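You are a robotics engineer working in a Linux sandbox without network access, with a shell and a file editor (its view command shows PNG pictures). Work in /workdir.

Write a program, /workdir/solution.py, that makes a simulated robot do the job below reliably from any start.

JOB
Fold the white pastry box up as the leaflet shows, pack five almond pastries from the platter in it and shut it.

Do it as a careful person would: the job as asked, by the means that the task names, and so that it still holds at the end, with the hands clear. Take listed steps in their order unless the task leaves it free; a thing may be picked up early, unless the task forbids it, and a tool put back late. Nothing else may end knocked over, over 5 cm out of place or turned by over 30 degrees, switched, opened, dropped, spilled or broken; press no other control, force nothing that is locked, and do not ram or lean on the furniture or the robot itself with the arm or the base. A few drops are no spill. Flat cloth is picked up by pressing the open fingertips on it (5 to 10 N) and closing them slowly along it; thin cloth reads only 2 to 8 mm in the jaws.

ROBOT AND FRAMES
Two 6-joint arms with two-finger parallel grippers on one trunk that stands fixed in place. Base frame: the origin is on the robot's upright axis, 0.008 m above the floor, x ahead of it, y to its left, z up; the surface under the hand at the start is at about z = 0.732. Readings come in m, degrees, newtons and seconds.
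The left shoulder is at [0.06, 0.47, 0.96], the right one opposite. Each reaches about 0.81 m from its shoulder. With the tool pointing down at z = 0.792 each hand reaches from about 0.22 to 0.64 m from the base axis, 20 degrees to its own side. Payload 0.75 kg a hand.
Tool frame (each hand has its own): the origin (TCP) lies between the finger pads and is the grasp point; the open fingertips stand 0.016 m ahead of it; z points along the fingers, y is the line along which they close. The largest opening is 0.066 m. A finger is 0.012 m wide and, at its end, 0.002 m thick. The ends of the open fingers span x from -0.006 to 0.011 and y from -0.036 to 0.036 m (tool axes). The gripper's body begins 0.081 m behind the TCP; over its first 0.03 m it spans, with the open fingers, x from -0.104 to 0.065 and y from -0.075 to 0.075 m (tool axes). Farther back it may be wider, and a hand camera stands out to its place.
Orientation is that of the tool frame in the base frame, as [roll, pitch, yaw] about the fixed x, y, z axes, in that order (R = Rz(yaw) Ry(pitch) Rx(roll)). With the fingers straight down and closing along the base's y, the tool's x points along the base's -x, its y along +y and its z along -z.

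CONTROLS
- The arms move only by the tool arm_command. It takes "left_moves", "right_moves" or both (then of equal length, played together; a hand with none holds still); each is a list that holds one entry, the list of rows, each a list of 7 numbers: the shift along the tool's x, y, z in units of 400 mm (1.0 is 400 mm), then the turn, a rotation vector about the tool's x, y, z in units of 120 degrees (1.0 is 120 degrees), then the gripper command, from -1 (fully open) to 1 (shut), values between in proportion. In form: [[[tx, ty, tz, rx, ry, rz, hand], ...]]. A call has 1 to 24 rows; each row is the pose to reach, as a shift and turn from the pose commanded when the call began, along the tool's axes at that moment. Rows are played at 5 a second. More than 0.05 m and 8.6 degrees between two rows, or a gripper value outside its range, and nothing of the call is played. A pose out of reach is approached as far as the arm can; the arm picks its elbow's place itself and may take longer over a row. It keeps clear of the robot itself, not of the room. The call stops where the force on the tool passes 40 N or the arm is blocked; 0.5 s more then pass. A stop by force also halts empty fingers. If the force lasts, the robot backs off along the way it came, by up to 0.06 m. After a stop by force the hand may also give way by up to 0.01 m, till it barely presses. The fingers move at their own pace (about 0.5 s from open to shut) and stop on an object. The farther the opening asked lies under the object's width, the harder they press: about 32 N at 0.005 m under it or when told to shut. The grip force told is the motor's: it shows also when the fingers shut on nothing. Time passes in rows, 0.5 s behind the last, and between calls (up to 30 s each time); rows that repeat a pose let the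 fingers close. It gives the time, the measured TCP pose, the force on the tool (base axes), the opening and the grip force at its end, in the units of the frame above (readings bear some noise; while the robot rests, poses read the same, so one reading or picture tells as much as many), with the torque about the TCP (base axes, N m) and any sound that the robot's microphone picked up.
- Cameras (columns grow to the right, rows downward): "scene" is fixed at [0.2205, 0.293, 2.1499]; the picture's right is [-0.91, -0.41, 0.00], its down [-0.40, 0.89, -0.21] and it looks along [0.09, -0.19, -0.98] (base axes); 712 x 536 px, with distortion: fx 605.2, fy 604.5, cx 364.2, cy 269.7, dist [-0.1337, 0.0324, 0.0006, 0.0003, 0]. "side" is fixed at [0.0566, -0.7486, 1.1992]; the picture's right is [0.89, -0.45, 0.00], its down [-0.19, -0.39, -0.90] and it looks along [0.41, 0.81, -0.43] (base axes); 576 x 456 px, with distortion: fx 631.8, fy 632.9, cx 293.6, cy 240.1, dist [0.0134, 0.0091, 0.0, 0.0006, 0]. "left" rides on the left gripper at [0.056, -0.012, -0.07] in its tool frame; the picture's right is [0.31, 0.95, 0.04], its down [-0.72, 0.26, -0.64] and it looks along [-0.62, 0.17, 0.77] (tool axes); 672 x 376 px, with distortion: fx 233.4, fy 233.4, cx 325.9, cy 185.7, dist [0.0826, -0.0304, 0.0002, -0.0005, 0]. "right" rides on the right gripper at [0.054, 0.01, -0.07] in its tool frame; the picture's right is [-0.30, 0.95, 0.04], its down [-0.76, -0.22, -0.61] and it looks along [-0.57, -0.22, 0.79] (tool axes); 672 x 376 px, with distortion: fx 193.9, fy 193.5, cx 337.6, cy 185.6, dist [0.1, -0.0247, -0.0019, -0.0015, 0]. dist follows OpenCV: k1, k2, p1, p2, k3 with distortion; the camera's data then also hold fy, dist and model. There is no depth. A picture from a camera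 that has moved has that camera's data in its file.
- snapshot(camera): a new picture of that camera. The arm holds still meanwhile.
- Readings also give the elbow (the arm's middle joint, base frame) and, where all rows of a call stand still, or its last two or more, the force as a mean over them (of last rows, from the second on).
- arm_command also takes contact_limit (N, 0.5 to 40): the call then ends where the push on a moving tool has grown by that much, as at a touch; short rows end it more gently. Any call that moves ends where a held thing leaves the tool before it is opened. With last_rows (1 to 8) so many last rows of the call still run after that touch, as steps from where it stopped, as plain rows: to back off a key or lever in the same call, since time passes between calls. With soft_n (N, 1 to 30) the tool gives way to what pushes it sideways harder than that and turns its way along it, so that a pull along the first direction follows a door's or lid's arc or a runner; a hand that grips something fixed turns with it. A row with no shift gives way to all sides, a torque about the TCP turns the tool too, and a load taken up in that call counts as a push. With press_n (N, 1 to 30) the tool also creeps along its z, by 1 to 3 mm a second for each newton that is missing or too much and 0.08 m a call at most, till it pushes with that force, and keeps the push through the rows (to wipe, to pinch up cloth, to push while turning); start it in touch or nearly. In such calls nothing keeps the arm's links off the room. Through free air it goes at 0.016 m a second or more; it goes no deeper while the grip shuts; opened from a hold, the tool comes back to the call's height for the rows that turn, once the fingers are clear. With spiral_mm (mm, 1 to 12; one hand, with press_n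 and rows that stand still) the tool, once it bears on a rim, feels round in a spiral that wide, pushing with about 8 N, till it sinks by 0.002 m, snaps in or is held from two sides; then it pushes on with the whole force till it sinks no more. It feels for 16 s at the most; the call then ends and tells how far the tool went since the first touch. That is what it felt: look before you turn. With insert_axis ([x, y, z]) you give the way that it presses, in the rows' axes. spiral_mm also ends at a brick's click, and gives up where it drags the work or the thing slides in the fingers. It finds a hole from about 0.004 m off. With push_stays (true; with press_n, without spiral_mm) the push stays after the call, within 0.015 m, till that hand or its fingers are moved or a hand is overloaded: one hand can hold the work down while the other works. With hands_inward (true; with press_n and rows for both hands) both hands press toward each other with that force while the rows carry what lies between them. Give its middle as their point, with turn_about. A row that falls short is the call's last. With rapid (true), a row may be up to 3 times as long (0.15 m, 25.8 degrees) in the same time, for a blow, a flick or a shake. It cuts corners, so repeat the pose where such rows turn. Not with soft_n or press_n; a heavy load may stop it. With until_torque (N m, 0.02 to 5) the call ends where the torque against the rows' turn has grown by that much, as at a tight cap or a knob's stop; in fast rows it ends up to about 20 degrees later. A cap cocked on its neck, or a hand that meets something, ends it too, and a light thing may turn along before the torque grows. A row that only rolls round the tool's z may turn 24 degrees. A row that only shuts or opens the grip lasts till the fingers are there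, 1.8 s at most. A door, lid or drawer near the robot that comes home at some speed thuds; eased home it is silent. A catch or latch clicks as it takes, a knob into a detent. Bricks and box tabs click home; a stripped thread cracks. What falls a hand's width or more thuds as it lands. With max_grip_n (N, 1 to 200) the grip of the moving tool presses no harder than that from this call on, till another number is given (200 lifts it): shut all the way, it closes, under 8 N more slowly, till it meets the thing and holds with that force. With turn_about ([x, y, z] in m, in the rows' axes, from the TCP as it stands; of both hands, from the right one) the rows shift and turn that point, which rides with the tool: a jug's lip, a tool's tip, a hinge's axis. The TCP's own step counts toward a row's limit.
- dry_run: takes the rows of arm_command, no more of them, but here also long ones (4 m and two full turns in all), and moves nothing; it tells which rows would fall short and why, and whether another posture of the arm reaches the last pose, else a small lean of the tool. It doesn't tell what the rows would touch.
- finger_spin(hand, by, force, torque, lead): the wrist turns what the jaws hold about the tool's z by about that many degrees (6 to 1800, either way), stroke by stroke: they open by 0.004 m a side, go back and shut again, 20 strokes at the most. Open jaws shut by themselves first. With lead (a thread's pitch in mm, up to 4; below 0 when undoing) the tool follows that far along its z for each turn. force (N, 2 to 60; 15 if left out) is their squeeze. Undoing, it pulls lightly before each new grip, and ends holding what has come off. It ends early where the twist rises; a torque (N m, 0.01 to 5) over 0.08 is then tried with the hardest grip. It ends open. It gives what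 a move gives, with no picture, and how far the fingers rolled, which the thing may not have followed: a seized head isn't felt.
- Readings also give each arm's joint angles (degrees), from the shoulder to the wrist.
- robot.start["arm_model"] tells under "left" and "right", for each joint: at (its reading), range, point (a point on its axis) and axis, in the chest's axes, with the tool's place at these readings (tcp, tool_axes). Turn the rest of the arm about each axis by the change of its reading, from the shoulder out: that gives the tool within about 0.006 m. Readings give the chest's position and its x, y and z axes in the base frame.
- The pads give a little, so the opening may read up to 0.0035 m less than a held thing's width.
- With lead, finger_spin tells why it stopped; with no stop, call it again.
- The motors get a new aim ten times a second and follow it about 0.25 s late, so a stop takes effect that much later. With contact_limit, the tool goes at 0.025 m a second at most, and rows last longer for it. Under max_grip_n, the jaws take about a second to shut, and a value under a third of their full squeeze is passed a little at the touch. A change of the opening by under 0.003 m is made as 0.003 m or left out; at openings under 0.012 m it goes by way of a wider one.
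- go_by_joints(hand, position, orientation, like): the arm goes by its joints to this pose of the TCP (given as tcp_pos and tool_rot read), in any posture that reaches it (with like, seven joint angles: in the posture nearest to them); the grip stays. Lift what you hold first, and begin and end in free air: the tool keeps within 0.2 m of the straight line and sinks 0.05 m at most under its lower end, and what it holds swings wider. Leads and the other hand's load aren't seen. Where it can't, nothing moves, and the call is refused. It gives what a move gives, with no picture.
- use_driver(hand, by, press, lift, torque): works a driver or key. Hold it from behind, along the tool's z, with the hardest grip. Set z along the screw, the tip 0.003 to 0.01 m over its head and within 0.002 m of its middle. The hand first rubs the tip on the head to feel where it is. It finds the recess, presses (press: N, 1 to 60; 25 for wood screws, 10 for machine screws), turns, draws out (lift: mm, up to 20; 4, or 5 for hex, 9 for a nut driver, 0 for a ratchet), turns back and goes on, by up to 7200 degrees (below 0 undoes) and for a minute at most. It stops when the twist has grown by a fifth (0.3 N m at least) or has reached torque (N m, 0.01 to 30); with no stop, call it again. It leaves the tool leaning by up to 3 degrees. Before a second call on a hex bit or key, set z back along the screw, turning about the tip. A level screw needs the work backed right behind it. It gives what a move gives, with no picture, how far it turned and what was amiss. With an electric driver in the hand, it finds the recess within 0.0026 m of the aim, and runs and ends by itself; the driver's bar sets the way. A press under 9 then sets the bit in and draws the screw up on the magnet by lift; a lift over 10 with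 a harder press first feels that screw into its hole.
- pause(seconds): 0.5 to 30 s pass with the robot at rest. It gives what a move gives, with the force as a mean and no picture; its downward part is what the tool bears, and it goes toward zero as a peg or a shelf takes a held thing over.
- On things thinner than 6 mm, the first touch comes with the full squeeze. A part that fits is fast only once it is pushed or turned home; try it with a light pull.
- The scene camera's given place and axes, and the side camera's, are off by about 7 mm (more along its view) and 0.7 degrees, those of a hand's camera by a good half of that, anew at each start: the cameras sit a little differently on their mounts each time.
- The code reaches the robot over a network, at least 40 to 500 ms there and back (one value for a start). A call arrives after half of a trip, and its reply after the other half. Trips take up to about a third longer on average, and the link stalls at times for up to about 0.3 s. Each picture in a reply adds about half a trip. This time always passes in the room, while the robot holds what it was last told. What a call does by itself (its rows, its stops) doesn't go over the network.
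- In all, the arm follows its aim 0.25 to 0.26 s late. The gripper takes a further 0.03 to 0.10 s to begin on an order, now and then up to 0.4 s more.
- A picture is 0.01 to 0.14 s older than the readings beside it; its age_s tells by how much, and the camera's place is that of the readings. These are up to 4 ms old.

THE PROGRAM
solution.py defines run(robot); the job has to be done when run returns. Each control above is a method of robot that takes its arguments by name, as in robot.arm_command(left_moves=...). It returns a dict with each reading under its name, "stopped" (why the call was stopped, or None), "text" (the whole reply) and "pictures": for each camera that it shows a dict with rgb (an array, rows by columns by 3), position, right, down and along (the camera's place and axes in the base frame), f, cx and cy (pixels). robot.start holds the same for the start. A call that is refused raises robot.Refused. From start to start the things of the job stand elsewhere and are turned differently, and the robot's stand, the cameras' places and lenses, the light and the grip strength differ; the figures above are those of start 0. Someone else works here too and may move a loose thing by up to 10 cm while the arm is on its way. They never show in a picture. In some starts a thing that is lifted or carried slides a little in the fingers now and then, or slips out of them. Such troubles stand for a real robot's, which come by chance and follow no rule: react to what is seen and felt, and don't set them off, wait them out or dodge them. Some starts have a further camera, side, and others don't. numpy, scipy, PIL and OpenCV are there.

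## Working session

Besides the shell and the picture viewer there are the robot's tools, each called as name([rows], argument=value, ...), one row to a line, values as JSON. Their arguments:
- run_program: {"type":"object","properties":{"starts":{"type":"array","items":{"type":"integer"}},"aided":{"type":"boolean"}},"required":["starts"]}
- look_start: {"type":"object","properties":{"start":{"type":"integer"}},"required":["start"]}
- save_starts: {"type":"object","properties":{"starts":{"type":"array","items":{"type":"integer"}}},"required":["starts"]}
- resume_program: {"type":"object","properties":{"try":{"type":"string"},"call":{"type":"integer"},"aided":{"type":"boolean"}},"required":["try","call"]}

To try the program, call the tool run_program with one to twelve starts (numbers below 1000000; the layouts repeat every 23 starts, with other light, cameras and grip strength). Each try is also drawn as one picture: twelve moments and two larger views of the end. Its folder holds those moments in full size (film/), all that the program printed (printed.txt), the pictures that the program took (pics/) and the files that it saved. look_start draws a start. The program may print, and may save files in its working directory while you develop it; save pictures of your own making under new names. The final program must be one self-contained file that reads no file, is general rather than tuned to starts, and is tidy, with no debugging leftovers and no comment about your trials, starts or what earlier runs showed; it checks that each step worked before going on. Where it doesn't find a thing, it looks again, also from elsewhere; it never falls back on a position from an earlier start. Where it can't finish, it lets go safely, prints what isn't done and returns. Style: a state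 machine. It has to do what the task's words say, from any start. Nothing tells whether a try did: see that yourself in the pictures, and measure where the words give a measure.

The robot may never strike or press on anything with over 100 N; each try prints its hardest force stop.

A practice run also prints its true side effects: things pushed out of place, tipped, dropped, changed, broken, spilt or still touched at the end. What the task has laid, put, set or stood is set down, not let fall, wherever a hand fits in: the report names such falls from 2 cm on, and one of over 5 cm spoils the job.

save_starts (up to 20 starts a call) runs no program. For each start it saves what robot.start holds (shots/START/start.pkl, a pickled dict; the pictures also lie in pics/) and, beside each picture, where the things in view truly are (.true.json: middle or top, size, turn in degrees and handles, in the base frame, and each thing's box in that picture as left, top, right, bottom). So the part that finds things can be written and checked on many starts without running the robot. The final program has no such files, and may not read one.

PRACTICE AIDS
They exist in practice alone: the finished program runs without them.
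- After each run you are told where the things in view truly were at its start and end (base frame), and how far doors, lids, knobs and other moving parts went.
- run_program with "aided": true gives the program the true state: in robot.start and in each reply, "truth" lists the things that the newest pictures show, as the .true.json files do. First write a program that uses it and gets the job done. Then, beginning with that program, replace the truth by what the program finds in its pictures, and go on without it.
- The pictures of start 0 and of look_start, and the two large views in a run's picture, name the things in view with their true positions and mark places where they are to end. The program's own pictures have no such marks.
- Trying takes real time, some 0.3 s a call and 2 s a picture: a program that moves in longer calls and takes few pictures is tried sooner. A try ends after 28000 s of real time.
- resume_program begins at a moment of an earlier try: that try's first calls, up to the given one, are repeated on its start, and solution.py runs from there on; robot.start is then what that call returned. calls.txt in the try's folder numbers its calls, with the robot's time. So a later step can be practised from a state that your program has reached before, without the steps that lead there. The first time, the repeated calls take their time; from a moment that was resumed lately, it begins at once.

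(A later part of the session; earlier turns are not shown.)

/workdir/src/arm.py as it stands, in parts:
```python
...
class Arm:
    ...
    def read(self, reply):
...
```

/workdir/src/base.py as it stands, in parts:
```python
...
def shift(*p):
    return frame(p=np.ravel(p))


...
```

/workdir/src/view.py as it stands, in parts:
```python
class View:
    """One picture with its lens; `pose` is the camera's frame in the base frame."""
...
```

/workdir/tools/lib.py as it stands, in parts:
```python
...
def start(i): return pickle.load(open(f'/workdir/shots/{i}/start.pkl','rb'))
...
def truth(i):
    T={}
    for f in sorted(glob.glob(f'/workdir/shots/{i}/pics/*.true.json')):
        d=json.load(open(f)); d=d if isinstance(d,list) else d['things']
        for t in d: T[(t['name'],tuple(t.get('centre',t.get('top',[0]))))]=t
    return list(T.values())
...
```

```bash
cd /workdir && cat src/pack.py src/dev.py exp/model.py exp/common.py; for f in e8 e9 e10 e12; do echo "#### $f"; cat exp/$f.py; done; cat tools/mx.sh tools/out.sh tools/lib.py
```

```text
class Pastry:
    """A pastry: its frame (x along it, z up, in its middle) and its length, width and height."""

    def __init__(self, pose, size):
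        self.pose, self.size = pose, np.asarray(size, float)

    def hold(self, tilt):
        """Fingers across the pastry, their tips close over what it lies on."""
        depth = (self.size[2] / 2 - 0.003 - self.size[1] / 2 * abs(sin(tilt))) / cos(tilt)
        return self.pose @ frame(turn((1, 0, 0), tilt) @ DOWN) @ shift(0, 0, depth)


class Packer(Folder):
    """Moves the pastries into the box."""

    def slots(self, size):
        """Places in the box, in the order of packing: one along the back wall and four side by side before it."""
        outer, height = 0.083 - size[1] / 2, HALF + size[2] / 2
        return [Pastry(self.box.pose @ frame(turn(UP, yaw), (u, v, height)), size)
                for u, v, yaw in [(0, 0.058, 0)] + [(u, -0.02, 90) for u in np.linspace(outer, -outer, 4)]]

    def transfer(self, pastry, goal, level, tilts):
        """The best task that takes a pastry to its goal at this level, and how good it is."""
        options = []
        for tilt in tilts:
            for half_turn in (0, 180):
                pick, place = pastry.hold(tilt), Pastry(goal.pose @ frame(turn(UP, half_turn)), goal.size).hold(tilt)
                over = [shift((level - F[2, 3]) * UP) @ F for F in (pick, place)]
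                task = Task(self.right, [pick, *over, place], pastry.size[1] + 0.016, 40, 0.05)
                worth = self.choose(self.right, task.frames, task.gap, task.leans, self.box)[0]
                options.append((worth - abs(tilt) / 60, task))
        return max(options, key=lambda option: option[0])

    def move_pastry(self, task):
        arm, (above, pick, high, over, place) = task.arm, task.frames
        self.play(self.approach(task, alone=False).to(shift(0.008 * UP) @ pick, step=0.012).to(pick, rows=3).to()); self.note('at', arm)
        self.play(Path(arm).to(gap=0).to(rows=6), max_grip_n=4); self.note('grip', arm)
        self.play(Path(arm).to(high, step=0.015)); self.note('high', arm)
        self.play(Path(arm).to(over, step=0.03).to()); self.note('over', arm)
        self.look('right')
        self.play(Path(arm).to(shift(0.008 * UP) @ place, step=0.012).to(place, rows=3).to()); self.note('down', arm)
        self.play(Path(arm).to(gap=arm.gap + 0.007).to(rows=3), max_grip_n=200); self.note('open', arm)
        self.play(Path(arm).to(shift(0.02 * UP) @ place, step=0.007).to(over, step=0.02))


import pickle, json, time, traceback
np.set_printoptions(precision=4, suppress=True, linewidth=160)
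_out = open('out.txt', 'w')
def P(*a): print(*a, file=_out, flush=True)
def I(x): return ','.join(str(int(round(v))) for v in x)
def mm(x): return (np.asarray(x) * 1000).round(1)

class Spy:
    def __init__(s, robot):
        s.r = robot; s.start = robot.start; s.Refused = robot.Refused; s.n = 0; s.T = {}; s.all = []; s.upd(robot.start)
    def upd(s, o):
        s.o = {**s.__dict__.get("o", {}), **o}; s.now = {}; s.all = o.get('truth') or []
        for t in s.all:
            if 'box' in t['name']: s.T[t['name'][17:]] = t; s.now[t['name'][17:]] = t
        for k, t in list(s.now.items()):
            side = k.split(' ')[0] + ' side'
            if k.endswith('ear') and side not in s.now and '' in s.T:
                a = np.array(t['axis']); a = a * np.sign(a[2] + 1e-9); y = s.T['']['yaw']
                if a[2] > .1: s.T[side] = dict(now=float(np.degrees(np.arctan2(a[2], (a[0] * cos(y) + a[1] * sin(y)) * (1 if 'right' in k else -1)))))
    def __getattr__(s, name):
        def f(**kw):
            s.n += 1; o = getattr(s.r, name)(**kw); s.upd(o)
            extra = [l for l in o['text'].split('\n') if l and not l.startswith(('stops so', 'time_s', 'left_', 'right_', 'chest', 'left joints', 'right joints'))]
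            if extra and name != 'snapshot': P('   !', s.n, *extra)
            return o
        return f
    def box(s):
        t = s.T['']; yaw = t['yaw']
        if 'left side' in s.now and 'right side' in s.now:
            d = np.array(s.now['right side']['pivot']) - s.now['left side']['pivot']; yaw = np.degrees(np.arctan2(d[1], d[0]))
        return frame(turn(UP, yaw), t['centre'])
    def angles(s):
        last = s.__dict__.setdefault('last', {}); new = {k: t['now'] for k, t in sorted(s.T.items()) if abs(t.get('now', 0) - last.get(k, 0)) > 1.4}; last.update(new)
        return ' '.join(f"{''.join(w[0] for w in k.split())}={a:.0f}" for k, a in new.items())
    def say(s, tag, *arms):
        B = s.box(); b = s.T['']; bs = f"B{I(B[:3,3]*1000)} {b['yaw']:.0f}/{b['tilt']}"
        P(f'{s.n:3d} {tag}', *[f"{a.name[0]}{I((inv(B)@a.tips)[:3,3]*1000)} e{I(B[:3,:3].T@(a.tips[:3,3]-a.aim[:3,3])*1000)} F{I(a.force)} g{a.gap*1000:.0f}/{a.grip:.0f}" for a in arms],
          bs * (bs != s.__dict__.get('bs')), s.angles()); s.bs = bs

def D6(x): return frame(Rotation.from_rotvec(x[:3], degrees=True).as_matrix(), np.array(x[3:]) / 1000)

NAMES = {'front wall': 'front', 'wall top': 'rim', 'inner wall': 'inner', 'back wall': 'back', 'lid': 'lid', 'lid flap': 'flap'}
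for _a, _b in (('left', 'near'), ('right', 'far')):
    for _c, _d in (('side', 'side'), ('front ear', 'front ear'), ('back ear', 'back ear'), ('lid wing', 'wing')): NAMES[f'{_a} {_c}'] = f'{_b} {_d}'
def true_box(s, z=None):
    box = Box(s.box(), {NAMES[k]: t['now'] for k, t in s.T.items() if k in NAMES})
    A = [(apply(inv(box.pose), box.crease(NAMES[k])[:3, 3]), t['pivot']) for k, t in s.now.items() if k in NAMES] + [(np.zeros(3), s.T['']['centre'])]
    if len(A) > 3:
        a, b = (np.array([complex(*x[i][:2]) for x in A]) for i in (0, 1))
        r = ((b - b.mean()) * (a - a.mean()).conj()).sum(); r /= abs(r); c = b.mean() - r * a.mean()
        box.pose = frame(turn(UP, np.degrees(np.angle(r))), (c.real, c.imag, box.pose[2, 3]))
    if z and s.T['']['centre'][2] > z + .006:
        a, b = (np.array([x[i] for x in A]) for i in (0, 1)); R = Rotation.align_vectors(b - b.mean(0), a - a.mean(0))[0].as_matrix()
        box.pose = frame(R, b.mean(0) - R @ a.mean(0))
    elif z: box.pose[2, 3] = z
    return box
MODEL = {'left': {'at': [52.01, 17.61, 0.0, 77.26, 0.05, 85.93, 51.91], 'range': [[-175.0, 175.0], [-104.0, 70.0], [0.0, 0.0], [2.0, 178.0], [-175.0, 175.0], [-105.0, 126.0], [-175.0, 175.0]], 'point': [[0.06, 0.47, -0.0481], [0.06, 0.47, 0.0], [0.06, 0.47, 0.0], [0.1508, 0.3537, 0.2679], [0.2735, 0.1967, 0.2509], [0.3348, 0.1182, 0.2425], [0.3338, 0.1192, 0.1377]], 'axis': [[0.0, 0.0, -1.0], [0.7881, 0.6155, 0.0], [0.0, 0.0, 0.0], [0.7881, 0.6155, 0.0], [-0.6133, 0.7853, 0.0849], [0.7881, 0.6156, -0.0009], [0.0093, -0.0103, 0.9999]], 'slides': [False, False, False, False, False, False, False], 'tcp': [0.333, 0.1202, 0.0427], 'tool_axes': [[-1.0, 0.0009, 0.0085], [0.001, 0.9999, 0.0103], [-0.0085, 0.0103, -0.9999]]}, 'right': {'at': [40.64, 7.6, 0.0, 86.35, 0.05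, 86.64, 40.59], 'range': [[-175.0, 175.0], [-104.0, 70.0], [0.0, 0.0], [2.0, 178.0], [-175.0, 175.0], [-105.0, 126.0], [-175.0, 175.0]], 'point': [[0.06, -0.47, -0.048], [0.06, -0.47, 0.0], [0.06, -0.47, 0.0], [0.1349, -0.4057, 0.2895], [0.2863, -0.2758, 0.2757], [0.362, -0.2108, 0.2689], [0.3611, -0.2114, 0.1641]], 'axis': [[0.0, 0.0, 1.0], [-0.6513, 0.7588, 0.0], [0.0, 0.0, 0.0], [-0.6513, 0.7588, 0.0], [0.757, 0.6498, -0.0688], [-0.6513, 0.7588, 0.0008], [-0.0083, -0.0061, -0.9999]], 'slides': [False, False, False, False, False, False, False], 'tcp': [0.3604, -0.212, 0.0691], 'tool_axes': [[-1.0, -0.0001, 0.0076], [-0.0001, 1.0, -0.0061], [-0.0076, -0.0061, -1.0]]}}

class X(Packer):
    def __init__(x, robot):
        x.s = Spy(robot)
        if 'arm_model' not in robot.start or 'left' not in robot.start.get('pictures', {}) or 'right' not in robot.start['pictures']:
            x.s.start = dict(robot.start); x.s.start['arm_model'] = MODEL
            x.s.start['pictures'] = {h: x.s.snapshot(camera=h)['pictures'][h] for h in HANDS}
        super().__init__(x.s); x.L = L = x.left; x.R = R = x.right
        L.offset = vec(0.62, 0.07, 0.14, -1.72, -0.26, 0.89); L.mount = D6([0.24, -0.54, -0.01, 1.56, 4.57, -2.75]) @ L.mount
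        R.offset = vec(1.8, .3, -.3, -3.7, -.8, -4.2)
        for a in x.arms:
            if a.name in globals().get('STILL', ''): a.told = a.command(a.tips, np.zeros(3))
            else: x.jump(a, a.angles(shift(0, 0, .012) @ a.pose))
        x.table = .7399; x.see()
        if 'Mock' in str(x.s.r):
            import os; x.box.angles.update({n: a for n in PANELS for k, a in json.loads(os.environ.get('A', '{}')).items() if n.endswith(k)})
            if 'B' in os.environ: x.box.pose[:2, 3] = eval(os.environ['B'])
        x.origin = frame(p=(.411, .2, .7414)); x.things = [block(frame(turn(UP, 145), (.49, -.202, .74)), (-.073, -.165, 0), (.073, .165, .03))]
    def do(x, f, *a, **k):
        for i in range(3):
            try: f(*a, **k); return x.see()
            except Cramped as c: P('drag to', mm(c.args[0][:2, 3]), rotvec(c.args[0][:3, :3])[2].round()); x.drag(c.args[0]); x.see()
        raise Trouble('cramped')
    def see(x):
        if x.box and 'Mock' in str(x.s.r): return x.box
        x.take(x.s.pause(seconds=1)); x.look('scene'); x.box = true_box(x.s, 0.7414); x.note('see'); return x.box
    def pastries(x):
        x.look('scene'); T=[t for t in x.s.all if t['name']=='almond pastry']
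        P('   pastries',*[f"{I(mm(apply(inv(x.box.pose),t['centre'])))}/{t['yaw']:.0f}/{t['tilt']}" for t in T])
        return [Pastry(frame(turn(UP,t['yaw']),t['centre']),t['size']) for t in T]
    def note(x, tag, *arms): x.s.say(tag, *arms)
    def go(x, tag, *paths, **k): x.play(*paths, **k); x.note(tag, *[p.arm for p in paths])

def run(robot):
    try: main(X(robot))
    except Exception: P(traceback.format_exc()[-500:])
#### e8
STILL='right'
def main(x):
    R=x.R; L=x.L
    def ang(tag=''):
        a=[x.s.T[k]['now'] for k in ('front wall','wall top','inner wall')]
        b=x.box.bent(dict(zip(('front','rim','inner'),a)))
        P('      ',a,round(sum(a),1),'tab',mm(apply(inv(b.pose)@b.panel('inner'),(0,.0507,0)))[1:], x.s.T['left side']['now'].__round__(1))
    ang()
    for i in range(2): x.take(x.s.pause(seconds=3)); x.look('scene'); ang()
    x.see(); H=x.box.crease('front')
    F0=straddle(H,(-0.004,0.007),0,0)
    R.grasp=min((grasp(f,l) for f in (0,1) for l in range(-30,31,10)), key=lambda G: np.linalg.norm(rotvec((inv(F0@G)@R.pose)[:3,:3])))
    R.aim=R.tips
    def at(gap,z,tilt=0): return straddle(H,(0.002,z),tilt,-gap)
    def go(tag,p): x.go(tag,p); ang()
    go('low',Path(R).to(at(.034,.008),.034,push=-8*UP,rows=4).to(rows=3))
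    go('sq',Path(R).to(at(.010,.009,-4),0,rows=6).to(rows=5))
    for t in (2,8):
        go(f'tilt {t}',Path(R).to(at(R.gap,.007,t),push=-8*UP,rows=4).to(rows=5))
    for g,f in ((200,20),(16,20),(12,24)):
        x.go(f'grip {g} {f}',Path(R).to(push=-f*UP,rows=4).to(rows=8),max_grip_n=g); ang()
    x.go(f'grip',Path(R).to(push=-8*UP,rows=4).to(rows=4),max_grip_n=200); ang()
    best=None
    for u in (-.1,-.08,.08,.1):
      for yaw in range(0,180,30):
        for az in range(0,360,30):
          for lean in (20,35,45):
            F=x.box.pose@frame(turn((cos(az),sin(az),0),lean)@turn(UP,yaw)@DOWN,(u,-.086,.054))
            w=x.choose(L,[shift(.02*UP)@F,F],0.0,(0,),x.box,x.aside(L))
            if best is None or w[1]-lean/100>best[0]: best=(w[1]-lean/100,w[1],u,yaw,az,lean,F)
    P(best[:-1]); F=best[-1]
    x.play(Path(L).to(gap=0,rows=3))
    x.go('over',x.approach(Task(L,[F],0,0,.02),alone=False).to(shift(.004*UP)@F,step=.01).to(rows=2))
    for f in (6,14,22,28):
        go(f'press {f}',Path(L).to(F,push=-f*UP,rows=3).to(rows=3))
    x.withdraw(L,by=.03)
    go('open',Path(R).to(push=0,rows=4).to(straddle(H,(-.0033,.01),0,0),.03,rows=4).to(rows=5))
    for i in range(3): x.take(x.s.pause(seconds=5)); x.look('scene'); ang()
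    x.look('right')
#### e9
def main(x):
    R=x.R; L=x.L
    R.aim=R.tips
    x.go('up',Path(R).to(shift(0,0,.06)@R.aim,step=.012).to(rows=4))
    x.travel(R,R.angles(frame(DOWN,(.35,-.25,.92))))
    x.see()
    x.do(x.seat_front)
    x.do(x.twist_ear,'near back ear',160)
    x.do(x.twist_ear,'far back ear',150)
    x.travel(L,L.angles(frame(DOWN,(.3,.6,1.05))))
    P('ready',x.s.n)
    flat=x.box.pose; F=x.on_front(0)
    x.go('pinch',x.approach(Task(R,[F,x.on_front(-33)],.03,20),alone=False).to(F,step=.012).to(push=-3*UP).to(gap=0,rows=3).to().to(push=-10*UP))
    for name in ('far wing','near wing','flap'):
        t=time.time(); x.fold_aloft(name,flat); x.look('scene'); x.note('t %.0f'%(time.time()-t))
        x.travel(L,L.angles(frame(DOWN,(.3,.6,1.1))))
    x.carry(flat); x.note('down',R)
    x.withdraw(R,.03); x.see()
#### e10
def main(x):
    R=x.R; L=x.L
    for k,a in (('left lid wing',83),('right lid wing',77)): x.s.T.setdefault(k,dict(now=a))
    x.see(); flat=x.box.pose; F=x.on_front(0)
    x.go('pinch',x.approach(Task(R,[F,x.on_front(-33)],.03,20),alone=False).to(F,step=.012).to(push=-3*UP).to(gap=0,rows=3).to().to(push=-10*UP))
    x.fold_aloft('flap',flat,98,1); x.look('left'); x.note('flap')
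    x.s.T.setdefault('lid flap',dict(now=52))
    x.travel(L,L.angles(frame(DOWN,(.3,.5,1.0))))
    x.carry(flat); x.carry(shift(-.025,-.06,0)@flat); x.withdraw(R,.03); x.see()
    x.do(x.press_over,'near wing',156); x.do(x.press_over,'far wing',156)
    x.do(x.raise_lid)
    P('raised',x.s.n)
    x.do(x.shut_lid)
    x.look('left'); x.note('l'); x.look('right'); x.note('r')
    x.take(x.s.pause(seconds=20)); x.look('left'); x.note('l'); x.see()
#### e12
def main(x):
    R=x.R; L=x.L
    for k,a in (('left lid wing',94),('right lid wing',92),('lid flap',52),('back wall',42),('lid',8)): x.s.T.setdefault(k,dict(now=a))
    x.travel(L,L.angles(frame(DOWN,(.3,.6,1.05))))
    x.travel(R,R.angles(frame(DOWN,(.3,-.55,1.0))))
    x.see(); things=x.things
    ps=sorted(x.pastries(),key=lambda p:-np.linalg.norm(p.pose[:3,3]-R.chain.shoulder))
    for i,(p,tilts) in enumerate(zip(ps,((26,-26),(14,-14),(0,),(0,),(0,)))):
        x.things=[]
        t=time.time(); w,task=x.transfer(p,x.slots(p.size)[i],x.box.pose[2,3]+.068,tilts); P('worth',w,time.time()-t)
        x.move_pastry(task); P('lean',rotvec(R.grasp[:3,:3]).round()); x.look('right')
        x.travel(R,R.angles(frame(DOWN,(.4,-.2,.92)))); x.look('right')
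        x.travel(R,R.angles(frame(DOWN,(.3,-.55,1.0)))); x.see(); x.pastries()
    x.things=things
    P('packed',x.s.n)
    x.do(x.shut_lid)
    x.look('left'); x.note('l'); x.look('right'); x.note('r')
    x.take(x.s.pause(seconds=10)); x.look('right'); P({k:t['now'] for k,t in x.s.now.items() if 'lid' in k or 'back w' in k})
    x.see()
#!/bin/bash
/workdir/tools/mk.sh src/base.py src/kin.py src/view.py src/arm.py src/box.py src/room.py src/see.py src/watch.py src/fold.py src/pack.py src/dev.py exp/model.py exp/common.py "$@"
#!/bin/bash
cd /workdir; date; n=$(ls runs | tail -1 | cut -d_ -f1); for d in runs/${n}_*; do echo $d; cat $d/out.txt; done
import pickle,sys,os
for f in ['base','kin','view','arm','box','room','see','watch','fold','pack']: exec(open(f'/workdir/src/{f}.py').read())
np.set_printoptions(precision=4, suppress=True, linewidth=160)
def start(i): return pickle.load(open(f'/workdir/shots/{i}/start.pkl','rb'))
def chains(s): return {h:Chain(s['arm_model'][h],frame(np.array(s['chest axes']).T,s['chest position'])) for h in HANDS}
def readT(o,h): return frame(Rotation.from_euler('xyz', o[h + '_tool_rot'], degrees=True).as_matrix(), o[h + '_tcp_pos']) @ shift(0, 0, TIP)
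def readq(o,h): return np.array(o[h+'_joint angles'])[Chain.USED]
import json,glob
def truth(i):
    T={}
    for f in sorted(glob.glob(f'/workdir/shots/{i}/pics/*.true.json')):
        d=json.load(open(f)); d=d if isinstance(d,list) else d['things']
        for t in d: T[(t['name'],tuple(t.get('centre',t.get('top',[0]))))]=t
    return list(T.values())
BOXES=pickle.load(open('/workdir/tools/boxes.pkl','rb'))
```

```bash
cd /workdir && for f in e4 e5 e6 e7 s1; do echo "#### $f"; cat exp/$f.py; done; cat tools/mock.py; ls runs | tail -40 | tr '\n' ' '; du -sh runs; df -h /workdir | tail -1
```

```text
#### e4
def twist(x,name,goal=118):
    L=x.L; H=x.see().crease(name); th=x.box.angles[name]; s=np.sign(H[2,0])
    F=lambda a: H@frame(turn((1,0,0),a))@frame(tool_axes((-s,0,0),vec(0,0,1)),(-s*.008,.033,0))
    x.approach(L,[F(th),F(60),F(goal)],.025,leans=(0,15,-15,30,-30))
    x.go('pinch',Path(L).to(F(th),step=.02).to(gap=0,rows=3).to(push=-12*UP)); p=Path(L)
    for a in span(th,goal,6): p.to(F(a))
    x.go('twist',p); p=Path(L)
    for a in span(goal,92,6): p.to(F(a))
    x.play(p); x.withdraw(L,.02); x.see(); x.note('out')
def main(x):
    for n in('near','far'): x.fold_side(n); x.see()
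    x.look('side')
    twist(x,'near back ear'); twist(x,'far back ear')
#### e5
def main(x):
    x.travel(x.R,x.R.angles(frame(DOWN,(.35,-.3,.92))))
    x.do(x.crease_front)
    x.drag(frame(turn(UP,8),(.38,.08,.7414))); x.see()
    x.do(x.lock_front)
#### e6
def main(x):
    R=x.R; H=x.box.crease('front')
    F0=straddle(H,(-0.004,0.007),0,0)
    R.grasp=min((grasp(f,l) for f in (0,1) for l in range(-30,31,10)), key=lambda G: np.linalg.norm(rotvec((inv(F0@G)@R.pose)[:3,:3])))
    R.aim=R.tips
    def at(gap,z,tilt=0): return straddle(H,(0.002,z),tilt,-gap)
    x.go('pos',Path(R).to(at(.045,.03),.045,rows=3).to(at(.028,.018),.028,rows=4).to(at(.028,.009),rows=4).to())
    x.go('sq',Path(R).to(at(.02,.008),.008,rows=4).to(rows=3))
    x.go('sq',Path(R).to(at(.012,.007),0,rows=4).to(rows=5))
    x.go('sq',Path(R).to(rows=8))
    if R.gap>.012:
        x.go('lift',Path(R).to(at(R.gap,.006,-10),rows=4).to(rows=5))
        x.go('lift',Path(R).to(at(R.gap,.006,-20),rows=4).to(rows=5))
    x.go('seat',Path(R).to(at(R.gap,.007,5),push=-10*UP,rows=4).to(rows=5))
    x.go('open',Path(R).to(at(.03,.009),.03,push=0,rows=4).to(rows=5))
    x.see()
#### e7
XA,XB=0.0082,-0.0016
def run(robot):
    x=X(robot); L=x.L; name='far side'
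    for psi,lam,sink,G in((0,0,.0025,4),(0,0,.0036,4),(22,0,.0036,4),(22,30,.0036,4),(0,0,.0025,7),(22,15,.0036,4),(22,30,.0042,4),(0,30,.0036,4)):
      try:
        Lf=PANELS[name].length; x.rig.look('scene'); H=x.box.crease(name); out=[x.box.angles[name]]
        g=(Lf+.003+(XA-XB)*sin(psi))/cos(psi); p0=-np.degrees(sink/g)
        def pose(f,g_,z=0,lam=0,phi=0,y=0):
            T=frame(turn(UP,-f*psi))@straddle(np.eye(4),(0,0),p0,g_,f)@frame(turn((0,1,0),-lam))@shift(-XA,0,0)
            return H@shift(0,-.003+y,HALF+z)@frame(turn((1,0,0),phi))@T
        f=x.best(lambda f:[pose(f,g,0,l,p) for l,p in((0,0),(lam,0),(lam,20))],[1,-1]); x.o=(f,)
        x.travel(pose(f,OPEN,.01,y=-.002),OPEN,z=.77)
        p=Path(L).to(pose(f,OPEN,.002,y=-.002),step=.004).to(pose(f,g+.001),g+.001,push=-2*UP).to().to(push=-15*UP).to()
        x.rig.play(p.to(gap=g-.007).to(rows=6),max_grip_n=G); x.rig.look('scene')
        def foot():
            b=x.box; return f"{b.angles[name]}:{mm(apply(inv(b.panel(name))@L.pose,[XB,f*L.gap/2,0]))[2]}/{L.grip}"
        tips=mm(apply(inv(x.box.crease(name))@L.pose,[[XB,f*L.gap/2,0],[XA,f*L.gap/2,0],[XA,-f*L.gap/2,0]]))[:,1:].ravel(); out+=[tips,foot()]
        for l in np.arange(7.5,lam+1,7.5): x.rig.play(Path(L).to(pose(f,g,0,l),degrees=2.6)); out.append(foot())
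        for phi in np.arange(2.5,20,2.5):
            x.rig.play(Path(L).to(pose(f,g,0,lam,phi),rows=2)); out.append(foot())
            if L.grip<1 or x.box.angles[name]>15: break
        x.rig.play(Path(L).to(pose(f,OPEN,0,lam,phi),OPEN,push=-3*UP,rows=3),max_grip_n=200); P(psi,lam,sink,G,*out)
      except Trouble as e: P(e,L.force); x.rig.jump(L,shift(0,0,.03)@L.pose)
    x.go('up',shift(0,0,.05)@L.aim,push=0)
#### s1
def main(x):
    L=x.L; R=x.R; log=[]; rng=np.random.default_rng(0)
    def probe(A,B):
        qs=[L.angles(T) for T in (A,B)]
        if L.angles(shift(0,0,.1)@A) is None: return
        if min(L.margin(q) for q in qs)<5: return
        t=L.told; rows=x.rows(L,[*np.linspace(t,L.angles(shift(0,0,.1)@A),5)[1:],*qs],[.066]*6); L.told=t
        o=x.s.r.dry_run(left_moves=rows); m=re.search(r'short: row 6 .*?short by ([\d.]+) m',o['text'])
        if m:
            T=shift(unit(A[:3,3]-B[:3,3])*float(m.group(1)))@B; log.append((L.angles(T),R.q,o['text']))
    x.jump(R,R.angles(frame(DOWN,(.3,-.4,.95))))
    for i in range(36):
        Rm=turn((0,1,0),rng.uniform(-40,10))@turn(UP,rng.choice([0,90,180,-90,45]))@DOWN; y=rng.choice([.05,.15,.25,.42,.7])
        if i%2: xx=rng.uniform(.15,.25); probe(frame(Rm,(xx,y,.9)),frame(Rm,(xx,y,.7)))
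        else: z=rng.uniform(.752,.77); probe(frame(Rm,(.42,y,z)),frame(Rm,(.15,y,z)))
    x.jump(L,L.angles(frame(DOWN,(.35,.4,.95))))
    for i in range(10):
        x.jump(R,R.angles(frame(turn((1,0,0),25)@turn(UP,rng.uniform(-120,120))@DOWN,(.33,0,.9))))
        Rm=turn((1,0,0),-15)@turn(UP,rng.uniform(-120,120))@DOWN; xx=rng.uniform(.28,.38)
        probe(frame(Rm,(xx,.3,.9)),frame(Rm,(xx,0,.9)))
    pickle.dump(log,open('log.pkl','wb'))
"""ideal-kinematics mock: catches python errors only"""
import sys,os,pickle,runpy,json,copy
exec(open('/workdir/tools/lib.py').read())
class Mock:
    class Refused(Exception): pass
    def __init__(s,i):
        s.start=start(i); s.c=chains(s.start); s.T={h:readT(s.start,h)@shift(0,0,-TIP) for h in HANDS}; s.g={h:.066 for h in HANDS}; s.t=0; s.n=0
        d=json.load(open(f'/workdir/shots/{i}/pics/000_scene.true.json')); s.truth=d if isinstance(d,list) else d['things']; s.start['truth']=s.truth
        for t in s.truth:
            for k,a in json.loads(os.environ.get('A','{}')).items():
                if t['name'].endswith(k): t['now']=a
    def rep(s):
        s.n+=1; o=dict(stopped=None,text='',truth=s.truth,time_s=s.t)
        for h in HANDS:
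            T=s.T[h]; q=s.c[h].inverse(T@shift(0,0,TIP))
            o.update({h+'_tcp_pos':T[:3,3].tolist(),h+'_tool_rot':Rotation.from_matrix(T[:3,:3]).as_euler('xyz',degrees=True).tolist(),h+'_joint angles':np.insert(q,2,0).tolist(),h+'_finger_gap':s.g[h],h+'_finger_force':10.,h+'_ft_force':[0,0,10.],h+'_torque':[0,0,0.]})
        return o
    def arm_command(s,left_moves=None,right_moves=None,**k):
        for h,m in zip(HANDS,(left_moves,right_moves)):
            if m:
                assert len(m[0])<=24; r=np.array(m[0][-1]); n=len(m[0])
                s.T[h]=s.T[h]@frame(Rotation.from_rotvec(r[3:6]*120,degrees=True).as_matrix(),r[:3]*.4); s.g[h]=(1-r[6])*.033
        s.t+=n*.2+.8; return s.rep()
    def go_by_joints(s,hand,position,orientation,like=None):
        s.T[hand]=frame(Rotation.from_euler('xyz',orientation,degrees=True).as_matrix(),position); s.t+=2; return s.rep()
    def pause(s,seconds): s.t+=seconds; return s.rep()
    def snapshot(s,camera): s.t+=.4; return dict(pictures={camera:s.start['pictures'][camera]},text='',stopped=None,truth=s.truth)
if __name__=='__main__':
    os.makedirs('/tmp/mock',exist_ok=True); os.chdir('/tmp/mock'); m=Mock(int(sys.argv[1]) if len(sys.argv)>1 else 2)
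    runpy.run_path('/workdir/solution.py')['run'](m); print('mock ok',m.n,'calls',round(m.t),'s')
020_start0 021_start2 022_start2 023_start2 024_start2 025_start2 026_start2 027_start2 028_start2 029_start2 030_start2 031_start2 032_start2 033_start2 034_start2 035_start2 036_start2 037_start2 038_start2 039_start2 040_start2 041_start2 042_start2 043_start2 044_start2 045_start2 046_start2 047_start2 048_start2 049_start2 050_start2 051_start2 052_start2 053_start2 054_start2 055_start2 056_start2 057_start2 058_start2 059_start2 639M	runs
/dev/vda        252G  2.3G   79G   3% /
```

```bash
cd /workdir && for r in 028 029 032 044 049 050; do echo "### $r"; cut -c1-170 runs/${r}_start2/out.txt | head -60; done
```

```text
### 028
  4 see B411,200,741 0/0 
  6 see  
 10 lifted l-139,106,20 e-1,-3,-3 F-4,9,7 g48/0 B413,192,741 0/0 lbe=11
 14 see B414,191,741 0/0 lbe=8
 18 lifted l-139,106,22 e0,0,-1 F-5,11,12 g53/6 B415,184,741 0/0 lbe=56
 22 see B416,183,741 0/0 lbe=26
 27 top l-127,117,20 e-1,1,0 F-8,2,8 g42/22 B416,181,742 0/0 lbe=19 ls=53
 31 see B420,180,741 0/0 lbe=25 ls=26
 34 shut l-131,2,22 e1,1,0 F2,-1,2 g12/18  ls=57
 35 top 58 l-92,0,23 e-1,2,-3 F-10,6,5 g2/23 B404,180,745 -1/1 bw=-3 lbe=4 lfe=-2 ls=134
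 40 see B404,180,741 0/0 bw=-0 lbe=11 ls=77
 46 see B384,172,741 0/0 
 48 see  
 52 lifted l134,107,22 e0,3,-3 F-13,16,14 g53/7 B386,169,741 0/0 rbe=49
 56 see B387,166,741 -1/0 rbe=22
 61 top l129,117,17 e-3,3,-3 F4,-2,9 g42/22 B382,165,742 0/0 rbe=10 rs=52
 65 see B379,166,741 -1/0 rbe=19 rs=25
 68 shut l131,-1,22 e-1,-1,-1 F10,-5,5 g12/22 B379,166,741 0/0 rs=56
 69 top 58 l103,-2,28 e-3,-2,0 F0,-2,11 g10/15 B381,166,744 0/1 bw=-7 rs=113
 74 see B396,170,741 -2/0 bw=-0 rbe=11 rs=73
 77 shut l112,-1,5 e3,1,1 F18,-10,3 g2/22 B399,171,741 -2/0 rs=79
 78 top 90 l107,-2,4 e-1,1,1 F2,-1,11 g2/22 B396,171,741 -1/0 rbe=-2 rfe=-3 rs=136
 83 see B397,172,741 -2/0 rbe=4 rfe=-1 rs=81
 89 see B360,163,741 0/0 
 96 see B356,162,741 -1/0 lbe=68
103 see B357,163,741 -1/0 rbe=68
                     ~~~~~~~~~~~^^^^^^^^^^
  File "solution.py", line 682, in twist_ear
    self.approach(arm, [swung(H, a) @ F for a in (angle, 65, goal)], 0.025, leans=(0, 15, -15, 30, -30), above=0.04)
    ~~~~~~~~~~~~~^^^^^^^^^^^^^^^^^^^^^^^^^^^^^^^^^^^^^^^^^^^^^^^^^^^^^^^^^^^^^^^^^^^^^^^^^^^^^^^^^^^^^^^^^^^^^^^^^^^
  File "solution.py", line 557, in approach
    raise Trouble(f"the {arm.name} hand has no room for it ({ease:.1f})")
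<run_path>.Trouble: the left hand has no room for it (-0.2)

### 029
  6 see B357,163,741 -1/0 lbe=68 ls=77 rbe=68 rs=82
 12 see B390,250,741 0/0 
 19 see B387,254,741 1/0 lfe=69
 26 see B386,257,741 1/0 rfe=68
 32 see B375,173,741 0/0 
   ! 35 left hand out of reach, approached as far as the arm can: row 3 (row 3: the arm would meet the robot's body; short by 0.009 m and 0.0 degrees)
 38 under l-115,-1,24 e-1,-3,-22 F1,-2,5 g30/0 r-69,-190,4 e0,-1,-1 F-6,-10,2 g0/18 B375,174,741 0/0 
   ! 39 left hand out of reach, approached as far as the arm can: row 1 (row 1: the arm would meet the robot's body; short by 0.01 m and 2.0 degrees)
 39 down l-118,-2,23 e-1,0,8 F0,0,4 g2/23 r-71,-189,4 e1,-14,-7 F-6,-9,3 g0/18 B377,175,741 0/0 
 40 up l-118,-1,23 e-1,0,8 F0,0,3 g2/23 r-72,-106,54 e0,-14,-7 F-5,-9,2 g0/18  
 47 see  lfe=67
 52 creased l-32,-51,50 e-2,3,-6 F2,-2,4 g0/19 B380,127,741 3/0 
 57 see  
 62 roll 80 l-1,-119,77 e-3,4,-12 F8,-12,-4 g64/0 B378,144,741 3/0 
 63 roll 105 l0,-92,47 e-2,4,-5 F-8,10,2 g64/0  
 64 roll 130 l0,-94,25 e-1,3,-5 F-7,12,3 g48/0  
 65 roll 150 l0,-93,14 e-2,3,-5 F1,-1,4 g23/0  
 66 roll 180 l0,-102,6 e-1,4,-5 F-8,11,4 g0/17  
 67 home l-1,-103,2 e-3,3,-8 F9,-14,-1 g0/18 B378,145,741 3/0 
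 71 see B378,143,741 3/0 
### 032
  6 see B386,257,741 1/0 lfe=68 ls=78 rbe=68 rfe=68 rs=82
drag to [425.8 257.3] 1.0
 11 see B418,255,741 4/0 lbe=68
 15 under l-114,2,19 e-2,1,-2 F4,-8,-6 g2/23 r-66,-190,-22 e0,-1,-1 F-7,-10,5 g0/19 B416,256,766 4/5 ls=75
 16 down l-116,1,14 e-1,3,0 F-3,4,8 g2/23 r-70,-179,5 e2,-4,-5 F-8,-13,4 g0/18 B418,258,742 5/1 fw=14 iw=7 ls=77 wt=8
 17 up l-115,1,14 e-1,4,-1 F-2,5,7 g2/22 r-68,-99,57 e4,-5,-4 F-11,-19,4 g0/18 B417,261,741 6/0 fw=85 iw=3 lfe=88 rfe=88 rs=73 wt=4
 23 see  fw=48 iw=1 lfe=76 rfe=73 wt=1
 28 creased l-23,-100,58 e0,0,2 F2,-2,10 g4/6 B416,258,741 6/0 fw=74 iw=56 lfe=84 ls=71 rfe=84 wt=15
 33 see B416,260,741 6/0 fw=48 iw=32 lfe=72 rfe=72 wt=2
 36 roll 80 l0,-198,79 e-3,1,-7 F10,-6,-4 g64/0 B405,363,741 5/0 fw=33 iw=30 lfe=68 rfe=68
 37 roll 105 l0,-217,51 e-2,1,-2 F-8,5,3 g64/0 B402,399,741 5/0 fw=23 iw=28 wt=-1
 38 roll 130 l0,-216,26 e-1,3,-3 F-9,6,2 g48/0  fw=37
 39 roll 150 l-1,-216,15 e-2,2,-4 F2,-1,4 g24/0  
 40 roll 180 l0,-224,8 e-2,3,-3 F-9,8,3 g0/19  
 41 home l-4,-222,-1 e-6,5,-12 F6,-5,-6 g0/18  
 45 see  
### 044
  6 see B417,261,741 6/0 fw=48 lbe=68 lfe=76 ls=77 rfe=73 rs=73
 10 half l-27,-135,29 e-3,4,-9 F10,-10,5 g6/4 B417,253,741 6/0 fw=33 iw=34 lfe=68 ls=74 rfe=68 wt=19
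 11 deep l-26,-142,15 e-1,1,-1 F-6,5,8 g7/9 B418,256,742 6/0 fw=17 iw=45 ls=72 rs=72 wt=26
 12 creased l-26,-138,15 e-3,6,-5 F-4,4,20 g3/23 B416,255,741 6/0 fw=10 lfe=84 rfe=84 wt=92
 17 see B416,253,741 7/0 fw=26 iw=24 lfe=68 rbe=68 rfe=68 wt=52
 23 see B391,110,741 2/0 fw=24
 28 stood r2,-77,62 e2,1,5 F-8,-13,5 g44/0  fw=82 iw=26 lfe=100 rfe=100 rs=73 wt=50
 29 12 N 163 r2,-76,59 e2,1,5 F-5,-7,14 g46/3  iw=33 lfe=103 ls=75 rfe=103 rs=76
 30 15 N 165 r2,-76,58 e2,1,3 F4,5,15 g46/3  
 31 18 N 166 r1,-76,57 e2,1,2 F3,4,15 g46/4  iw=35 ls=77 wt=52
 32 21 N 167 r1,-78,56 e2,-1,2 F1,-2,19 g47/5  fw=80 iw=38 rs=78
 33 24 N 169 r1,-79,55 e2,-2,1 F-3,-6,20 g47/5  ls=78 wt=54
 34 24 N 171 r1,-79,54 e2,-2,1 F-4,-7,21 g47/5  iw=40 rs=80 wt=55
 35 24 N 192 r0,-84,43 e0,-7,-10 F-3,-8,18 g46/3  fw=72 iw=47 lfe=95 ls=91 rfe=94 rs=91 wt=70
 36 17 N 200 r0,-81,42 e0,-4,0 F-10,-16,18 g41/2  fw=76 iw=73 lfe=93 rfe=92 wt=51
 37 10 N 212 r0,-77,33 e0,-1,-3 F5,8,8 g38/1  fw=83 iw=71 lfe=89 rfe=89 wt=61
   ! 38 stopped in row 4 (right hand): the held thing left the tool; the commanded pose is now the measured one
 38 10 N 227 r0,-77,25 e0,-1,-5 F0,2,2 g35/1  fw=86 iw=64 ls=89 rs=89 wt=77
 39 10 N 238 r0,-78,23 e0,-1,1 F-7,-12,2 g25/3  fw=90 wt=87
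   ! 40 stopped in row 4 (right hand): the held thing left the tool; the commanded pose is now the measured one
 40 10 N 245 r0,-80,23 e1,-1,5 F1,2,0 g19/6  iw=69 wt=91
 41 10 N 245 r0,-81,23 e1,1,8 F-13,-23,3 g19/18 B391,110,742 2/0 
 42 13 N 246 r0,-81,23 e1,2,7 F9,13,9 g19/18 B392,110,741 2/0 iw=70
 43 16 N 246 r0,-81,23 e1,2,8 F-10,-18,3 g19/19  
 44 19 N 246 r0,-81,23 e1,2,8 F5,7,6 g19/18  
 45 22 N 246 r0,-81,23 e1,2,8 F4,5,8 g19/18  
 46 24 N 246 r0,-81,23 e1,2,7 F4,7,9 g18/18  
 47 24 N 247 r0,-81,23 e2,1,7 F5,6,9 g18/18  
 48 24 N 247 r0,-82,23 e2,2,7 F4,7,9 g18/17 B392,111,741 2/0 
 49 24 N 247 r0,-82,23 e2,2,7 F4,7,8 g18/18  
 50 24 N 247 r0,-82,23 e2,2,7 F4,6,10 g18/17  iw=72
 51 home r1,-82,23 e1,7,10 F7,15,10 g18/17 B391,110,741 2/0 
 52 open r-1,-79,18 e-1,2,6 F7,12,1 g40/0 B391,102,741 2/0 fw=88 iw=62 wt=86
 54 see  
### 049
  5 see B396,100,741 1/0 fw=87 iw=85 lbe=67 ls=88 rbe=68 rs=88 wt=62
       [87.0, 61.7, 84.7] 233.4 tab [-58.2  11.9] 88.0
       [87.0, 61.7, 84.7] 233.4 tab [-58.2  11.9] 88.0
       [87.0, 61.7, 84.7] 233.4 tab [-58.2  11.9] 88.0
 11 see  
 12 low r-2,-76,12 e-1,-3,3 F-10,-17,4 g33/0 B396,97,741 1/0 wt=68
       [87.6, 68.3, 83.7] 239.6 tab [-61.9   8.2] 88.1
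 13 sq r-2,-86,1 e-5,-4,-6 F11,18,0 g8/19 B393,93,744 1/1 bw=-2 fw=90 iw=109 wt=71
       [89.9, 70.9, 109.3] 270.1 tab [-85.4   0.7] 88.4
 14 tilt 2 r-2,-85,6 e-1,-4,2 F-10,-18,2 g8/19 B397,92,744 1/2 bw=1 iw=107 wt=74
       [89.9, 73.6, 106.6] 270.1 tab [-85.4   0.4] 88.5
 15 tilt 8 r-2,-86,7 e0,-2,4 F-12,-20,4 g9/20 B398,94,745 1/2 iw=104 wt=77
       [90.5, 76.6, 103.8] 270.9 tab [-85.4   0. ] 88.7
 16 grip 200 20 r-2,-87,3 e-1,-3,-4 F3,1,10 g10/23 B397,94,741 1/0 
       [90.5, 76.9, 103.5] 270.9 tab [-85.4  -0. ] 88.7
 17 grip 16 20 r-2,-87,3 e-1,-3,-4 F0,-2,11 g10/14  
       [90.5, 76.9, 103.5] 270.9 tab [-85.4  -0. ] 88.7
 18 grip 12 24 r-2,-87,3 e-1,-3,-3 F-6,-11,14 g10/12  
       [90.5, 76.9, 103.5] 270.9 tab [-85.4  -0. ] 88.7
 19 grip r-2,-87,4 e0,-2,-2 F10,15,3 g10/23 B397,95,742 1/1 
       [90.5, 76.6, 103.8] 270.9 tab [-85.4   0. ] 88.7
(np.float64(0.26390655599182644), np.float64(0.6139065559918264), -0.1, 30, 240, 35)
 23 over l-102,-81,57 e-1,0,0 F1,-3,4 g0/18 B397,95,742 1/0 
 24 press 6 l-102,-79,52 e-1,2,-1 F-1,1,8 g0/18  
       [90.5, 76.9, 103.5] 270.9 tab [-85.4  -0. ] 88.7
 25 press 14 l-104,-76,48 e-2,5,-6 F-1,-2,13 g0/18  
       [90.5, 76.9, 103.5] 270.9 tab [-85.4  -0. ] 88.7
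 26 press 22 l-104,-76,47 e-2,5,-6 F1,-7,19 g0/17  
       [90.5, 76.9, 103.5] 270.9 tab [-85.4  -0. ] 88.7
 27 press 28 l-103,-77,47 e-2,5,-6 F3,-7,26 g0/18  
       [90.5, 76.8, 103.5] 270.8 tab [-85.3  -0. ] 88.7
 29 open r-1,-83,23 e1,3,12 F12,20,-5 g30/0 B398,97,741 1/0 
       [89.6, 76.3, 102.6] 268.5 tab [-84.1   0.1] 88.6
       [89.6, 76.3, 102.6] 268.5 tab [-84.1   0.1] 88.6
       [89.6, 76.3, 102.6] 268.5 tab [-84.1   0.1] 88.6
       [89.6, 76.3, 102.6] 268.5 tab [-84.1   0.1] 88.6
### 050
  6 see B398,97,741 1/0 fw=90 iw=103 lbe=67 ls=89 rbe=68 rs=89 wt=76
  7 up r2,-82,97 e0,0,-1 F0,0,-6 g30/0  
 10 see  
   ! 12 heard: click, click
 12 top l-2,-85,52 e-1,1,0 F-2,4,13 g60/0  iw=98 wt=81
 13 top l-2,-85,52 e-1,2,-1 F5,-6,21 g60/0  
 14 top l-1,-85,51 e-1,2,-2 F8,-10,33 g60/0  iw=89 wt=90
 17 see  
 20 twisted l-95,57,28 e0,2,-1 F3,-3,10 g2/23 B388,91,741 -3/0 lbe=153 ls=90
 25 see B387,91,741 -4/0 lbe=83
 27 twisted l91,61,26 e-3,3,-3 F-12,9,10 g2/23 B391,86,742 0/0 rbe=145 rs=92
 32 see B392,86,741 0/0 rbe=79
ready 33
 35 pinch r-2,-86,3 e-2,-1,-5 F2,4,8 g8/17 B391,83,741 0/0 
present [392.5 112.7 757.5] [10.  1. 12.]
 37 tipped r-1,-85,-10 e-4,-4,-6 F-11,-14,10 g9/18 B394,105,754 10/8 bw=-2
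 39 astride l121,246,33 e1,1,-1 F-16,1,3 g28/0 r-2,-84,-11 e-4,-2,-6 F-4,-5,9 g9/18 B391,106,755 12/9 
 40 shut l121,243,47 e1,2,-3 F22,1,-6 g7/7 r-2,-83,-13 e-4,-2,-6 F-5,-4,10 g9/18 B391,106,757 12/10 rlw=25
 41 top l99,242,48 e-2,1,-1 F1,-1,5 g7/6 r-1,-85,-12 e-3,-2,-6 F-3,-3,8 g9/18 B391,107,756 12/9 rlw=128
 44 t 59 B392,107,757 11/10 rlw=77
present [371.5  74.7 784.9] [28. -0. -0.]
 47 tipped r-2,-74,-42 e0,-3,-5 F12,10,0 g9/18 B370,65,787 3/30 
 49 astride l-113,231,102 e-1,1,0 F-1,-1,4 g27/1 r-2,-75,-41 e0,-4,-5 F8,7,2 g9/17 B372,65,786 1/30 llw=3 l=-3
 50 shut l-113,223,119 e-1,3,-2 F-4,4,-5 g2/23 r-3,-77,-39 e-1,-4,-5 F7,6,2 g9/18 B372,66,784 1/28 llw=36 l=1
 51 top l-102,222,121 e1,3,1 F-14,11,4 g2/23 r-3,-77,-39 e1,-5,-5 F7,4,3 g9/18 B375,65,784 0/27 llw=140 l=3
 54 t 58 B374,63,783 0/27 llw=83 l=-1
present [371.5  84.6 757.5] [10. -0. -0.]
 57 tipped r-3,-85,-11 e-1,-8,-6 F-9,-15,10 g9/18 B374,73,755 0/9 
 59 astride l-2,333,48 e0,1,0 F-7,-2,3 g27/0 r-3,-84,-11 e0,-8,-6 F-6,-12,9 g9/18  
 60 shut l-4,327,63 e-2,0,-2 F9,3,-7 g0/17 r-3,-85,-11 e0,-8,-6 F-8,-11,9 g9/18 B374,74,755 0/9 
 61 top l-3,310,61 e0,0,0 F-6,7,4 g0/17 r-3,-85,-11 e-1,-7,-6 F-6,-11,9 g9/18  
 64 t 54 B373,74,755 0/9 
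 66 down r-3,-87,3 e-5,-1,-4 F-14,-18,8 g9/18 B388,84,741 1/0 bw=0 iw=91
 69 see B391,91,741 1/0 wt=88
```

```bash
cd /workdir && cat > /tmp/l.py <<'E'
exec(open('/workdir/tools/lib.py').read())
ims=[]
for i in range(12):
    T=truth(i); s=start(i)
    b=[t for t in T if t['name']=='white pastry box'][0]
    pl=[t for t in T if 'platter' in t['name']]
    ps=[t for t in T if t['name']=='almond pastry']
    others=sorted(set(t['name'] for t in T if 'box' not in t['name'] and 'platter' not in t['name'] and t['name']!='almond pastry'))
    print(i,'box',np.round(b['centre'][:2],2),round(b['yaw']),'pl',np.round(pl[0]['centre'][:2],2),round(pl[0]['yaw']),'R',[round(np.hypot(p['centre'][0]-.06,p['centre'][1]+.47),2) for p in ps],'L',round(min(np.hypot(p['centre'][0]-.06,p['centre'][1]-.47) for p in ps),2),'cam',np.round(s['pictures']['scene']['position'],2),others)
    v=View(s['pictures']['scene']); m=Map(v,shift(0,0,.74),(.1,-.6),(.85,.7),.003)
    ims.append(m.rgb.transpose(1,0,2)[::-1,::-1])
im=np.vstack([np.hstack(ims[k:k+3]) for k in range(0,12,3)])
cv2.imwrite('/tmp/a.png',im[...,::-1])
E
python3 /tmp/l.py | sed 's/np.float64//g'
```

```text
0 box [0.38 0.14] 4 pl [ 0.5  -0.27] 110 R [(0.37), (0.62), (0.54), (0.47), (0.41)] L 0.83 cam [0.22 0.29 2.15] []Traceback (most recent call last):
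  File "/tmp/l.py", line 9, in <module>
    print(i,'box',np.round(b['centre'][:2],2),round(b['yaw']),'pl',np.round(pl[0]['centre'][:2],2),round(pl[0]['yaw']),'R',[round(np.hypot(p['centre'][0]-.06,p['centre'][1]+.47),2) for p in ps],'L',round(min(np.hypot(p['centre'][0]-.06,p['centre'][1]-.47) for p in ps),2),'cam',np.round(s['pictures']['scene']['position'],2),others)
                                                                            ~~^^^
IndexError: list index out of range
```

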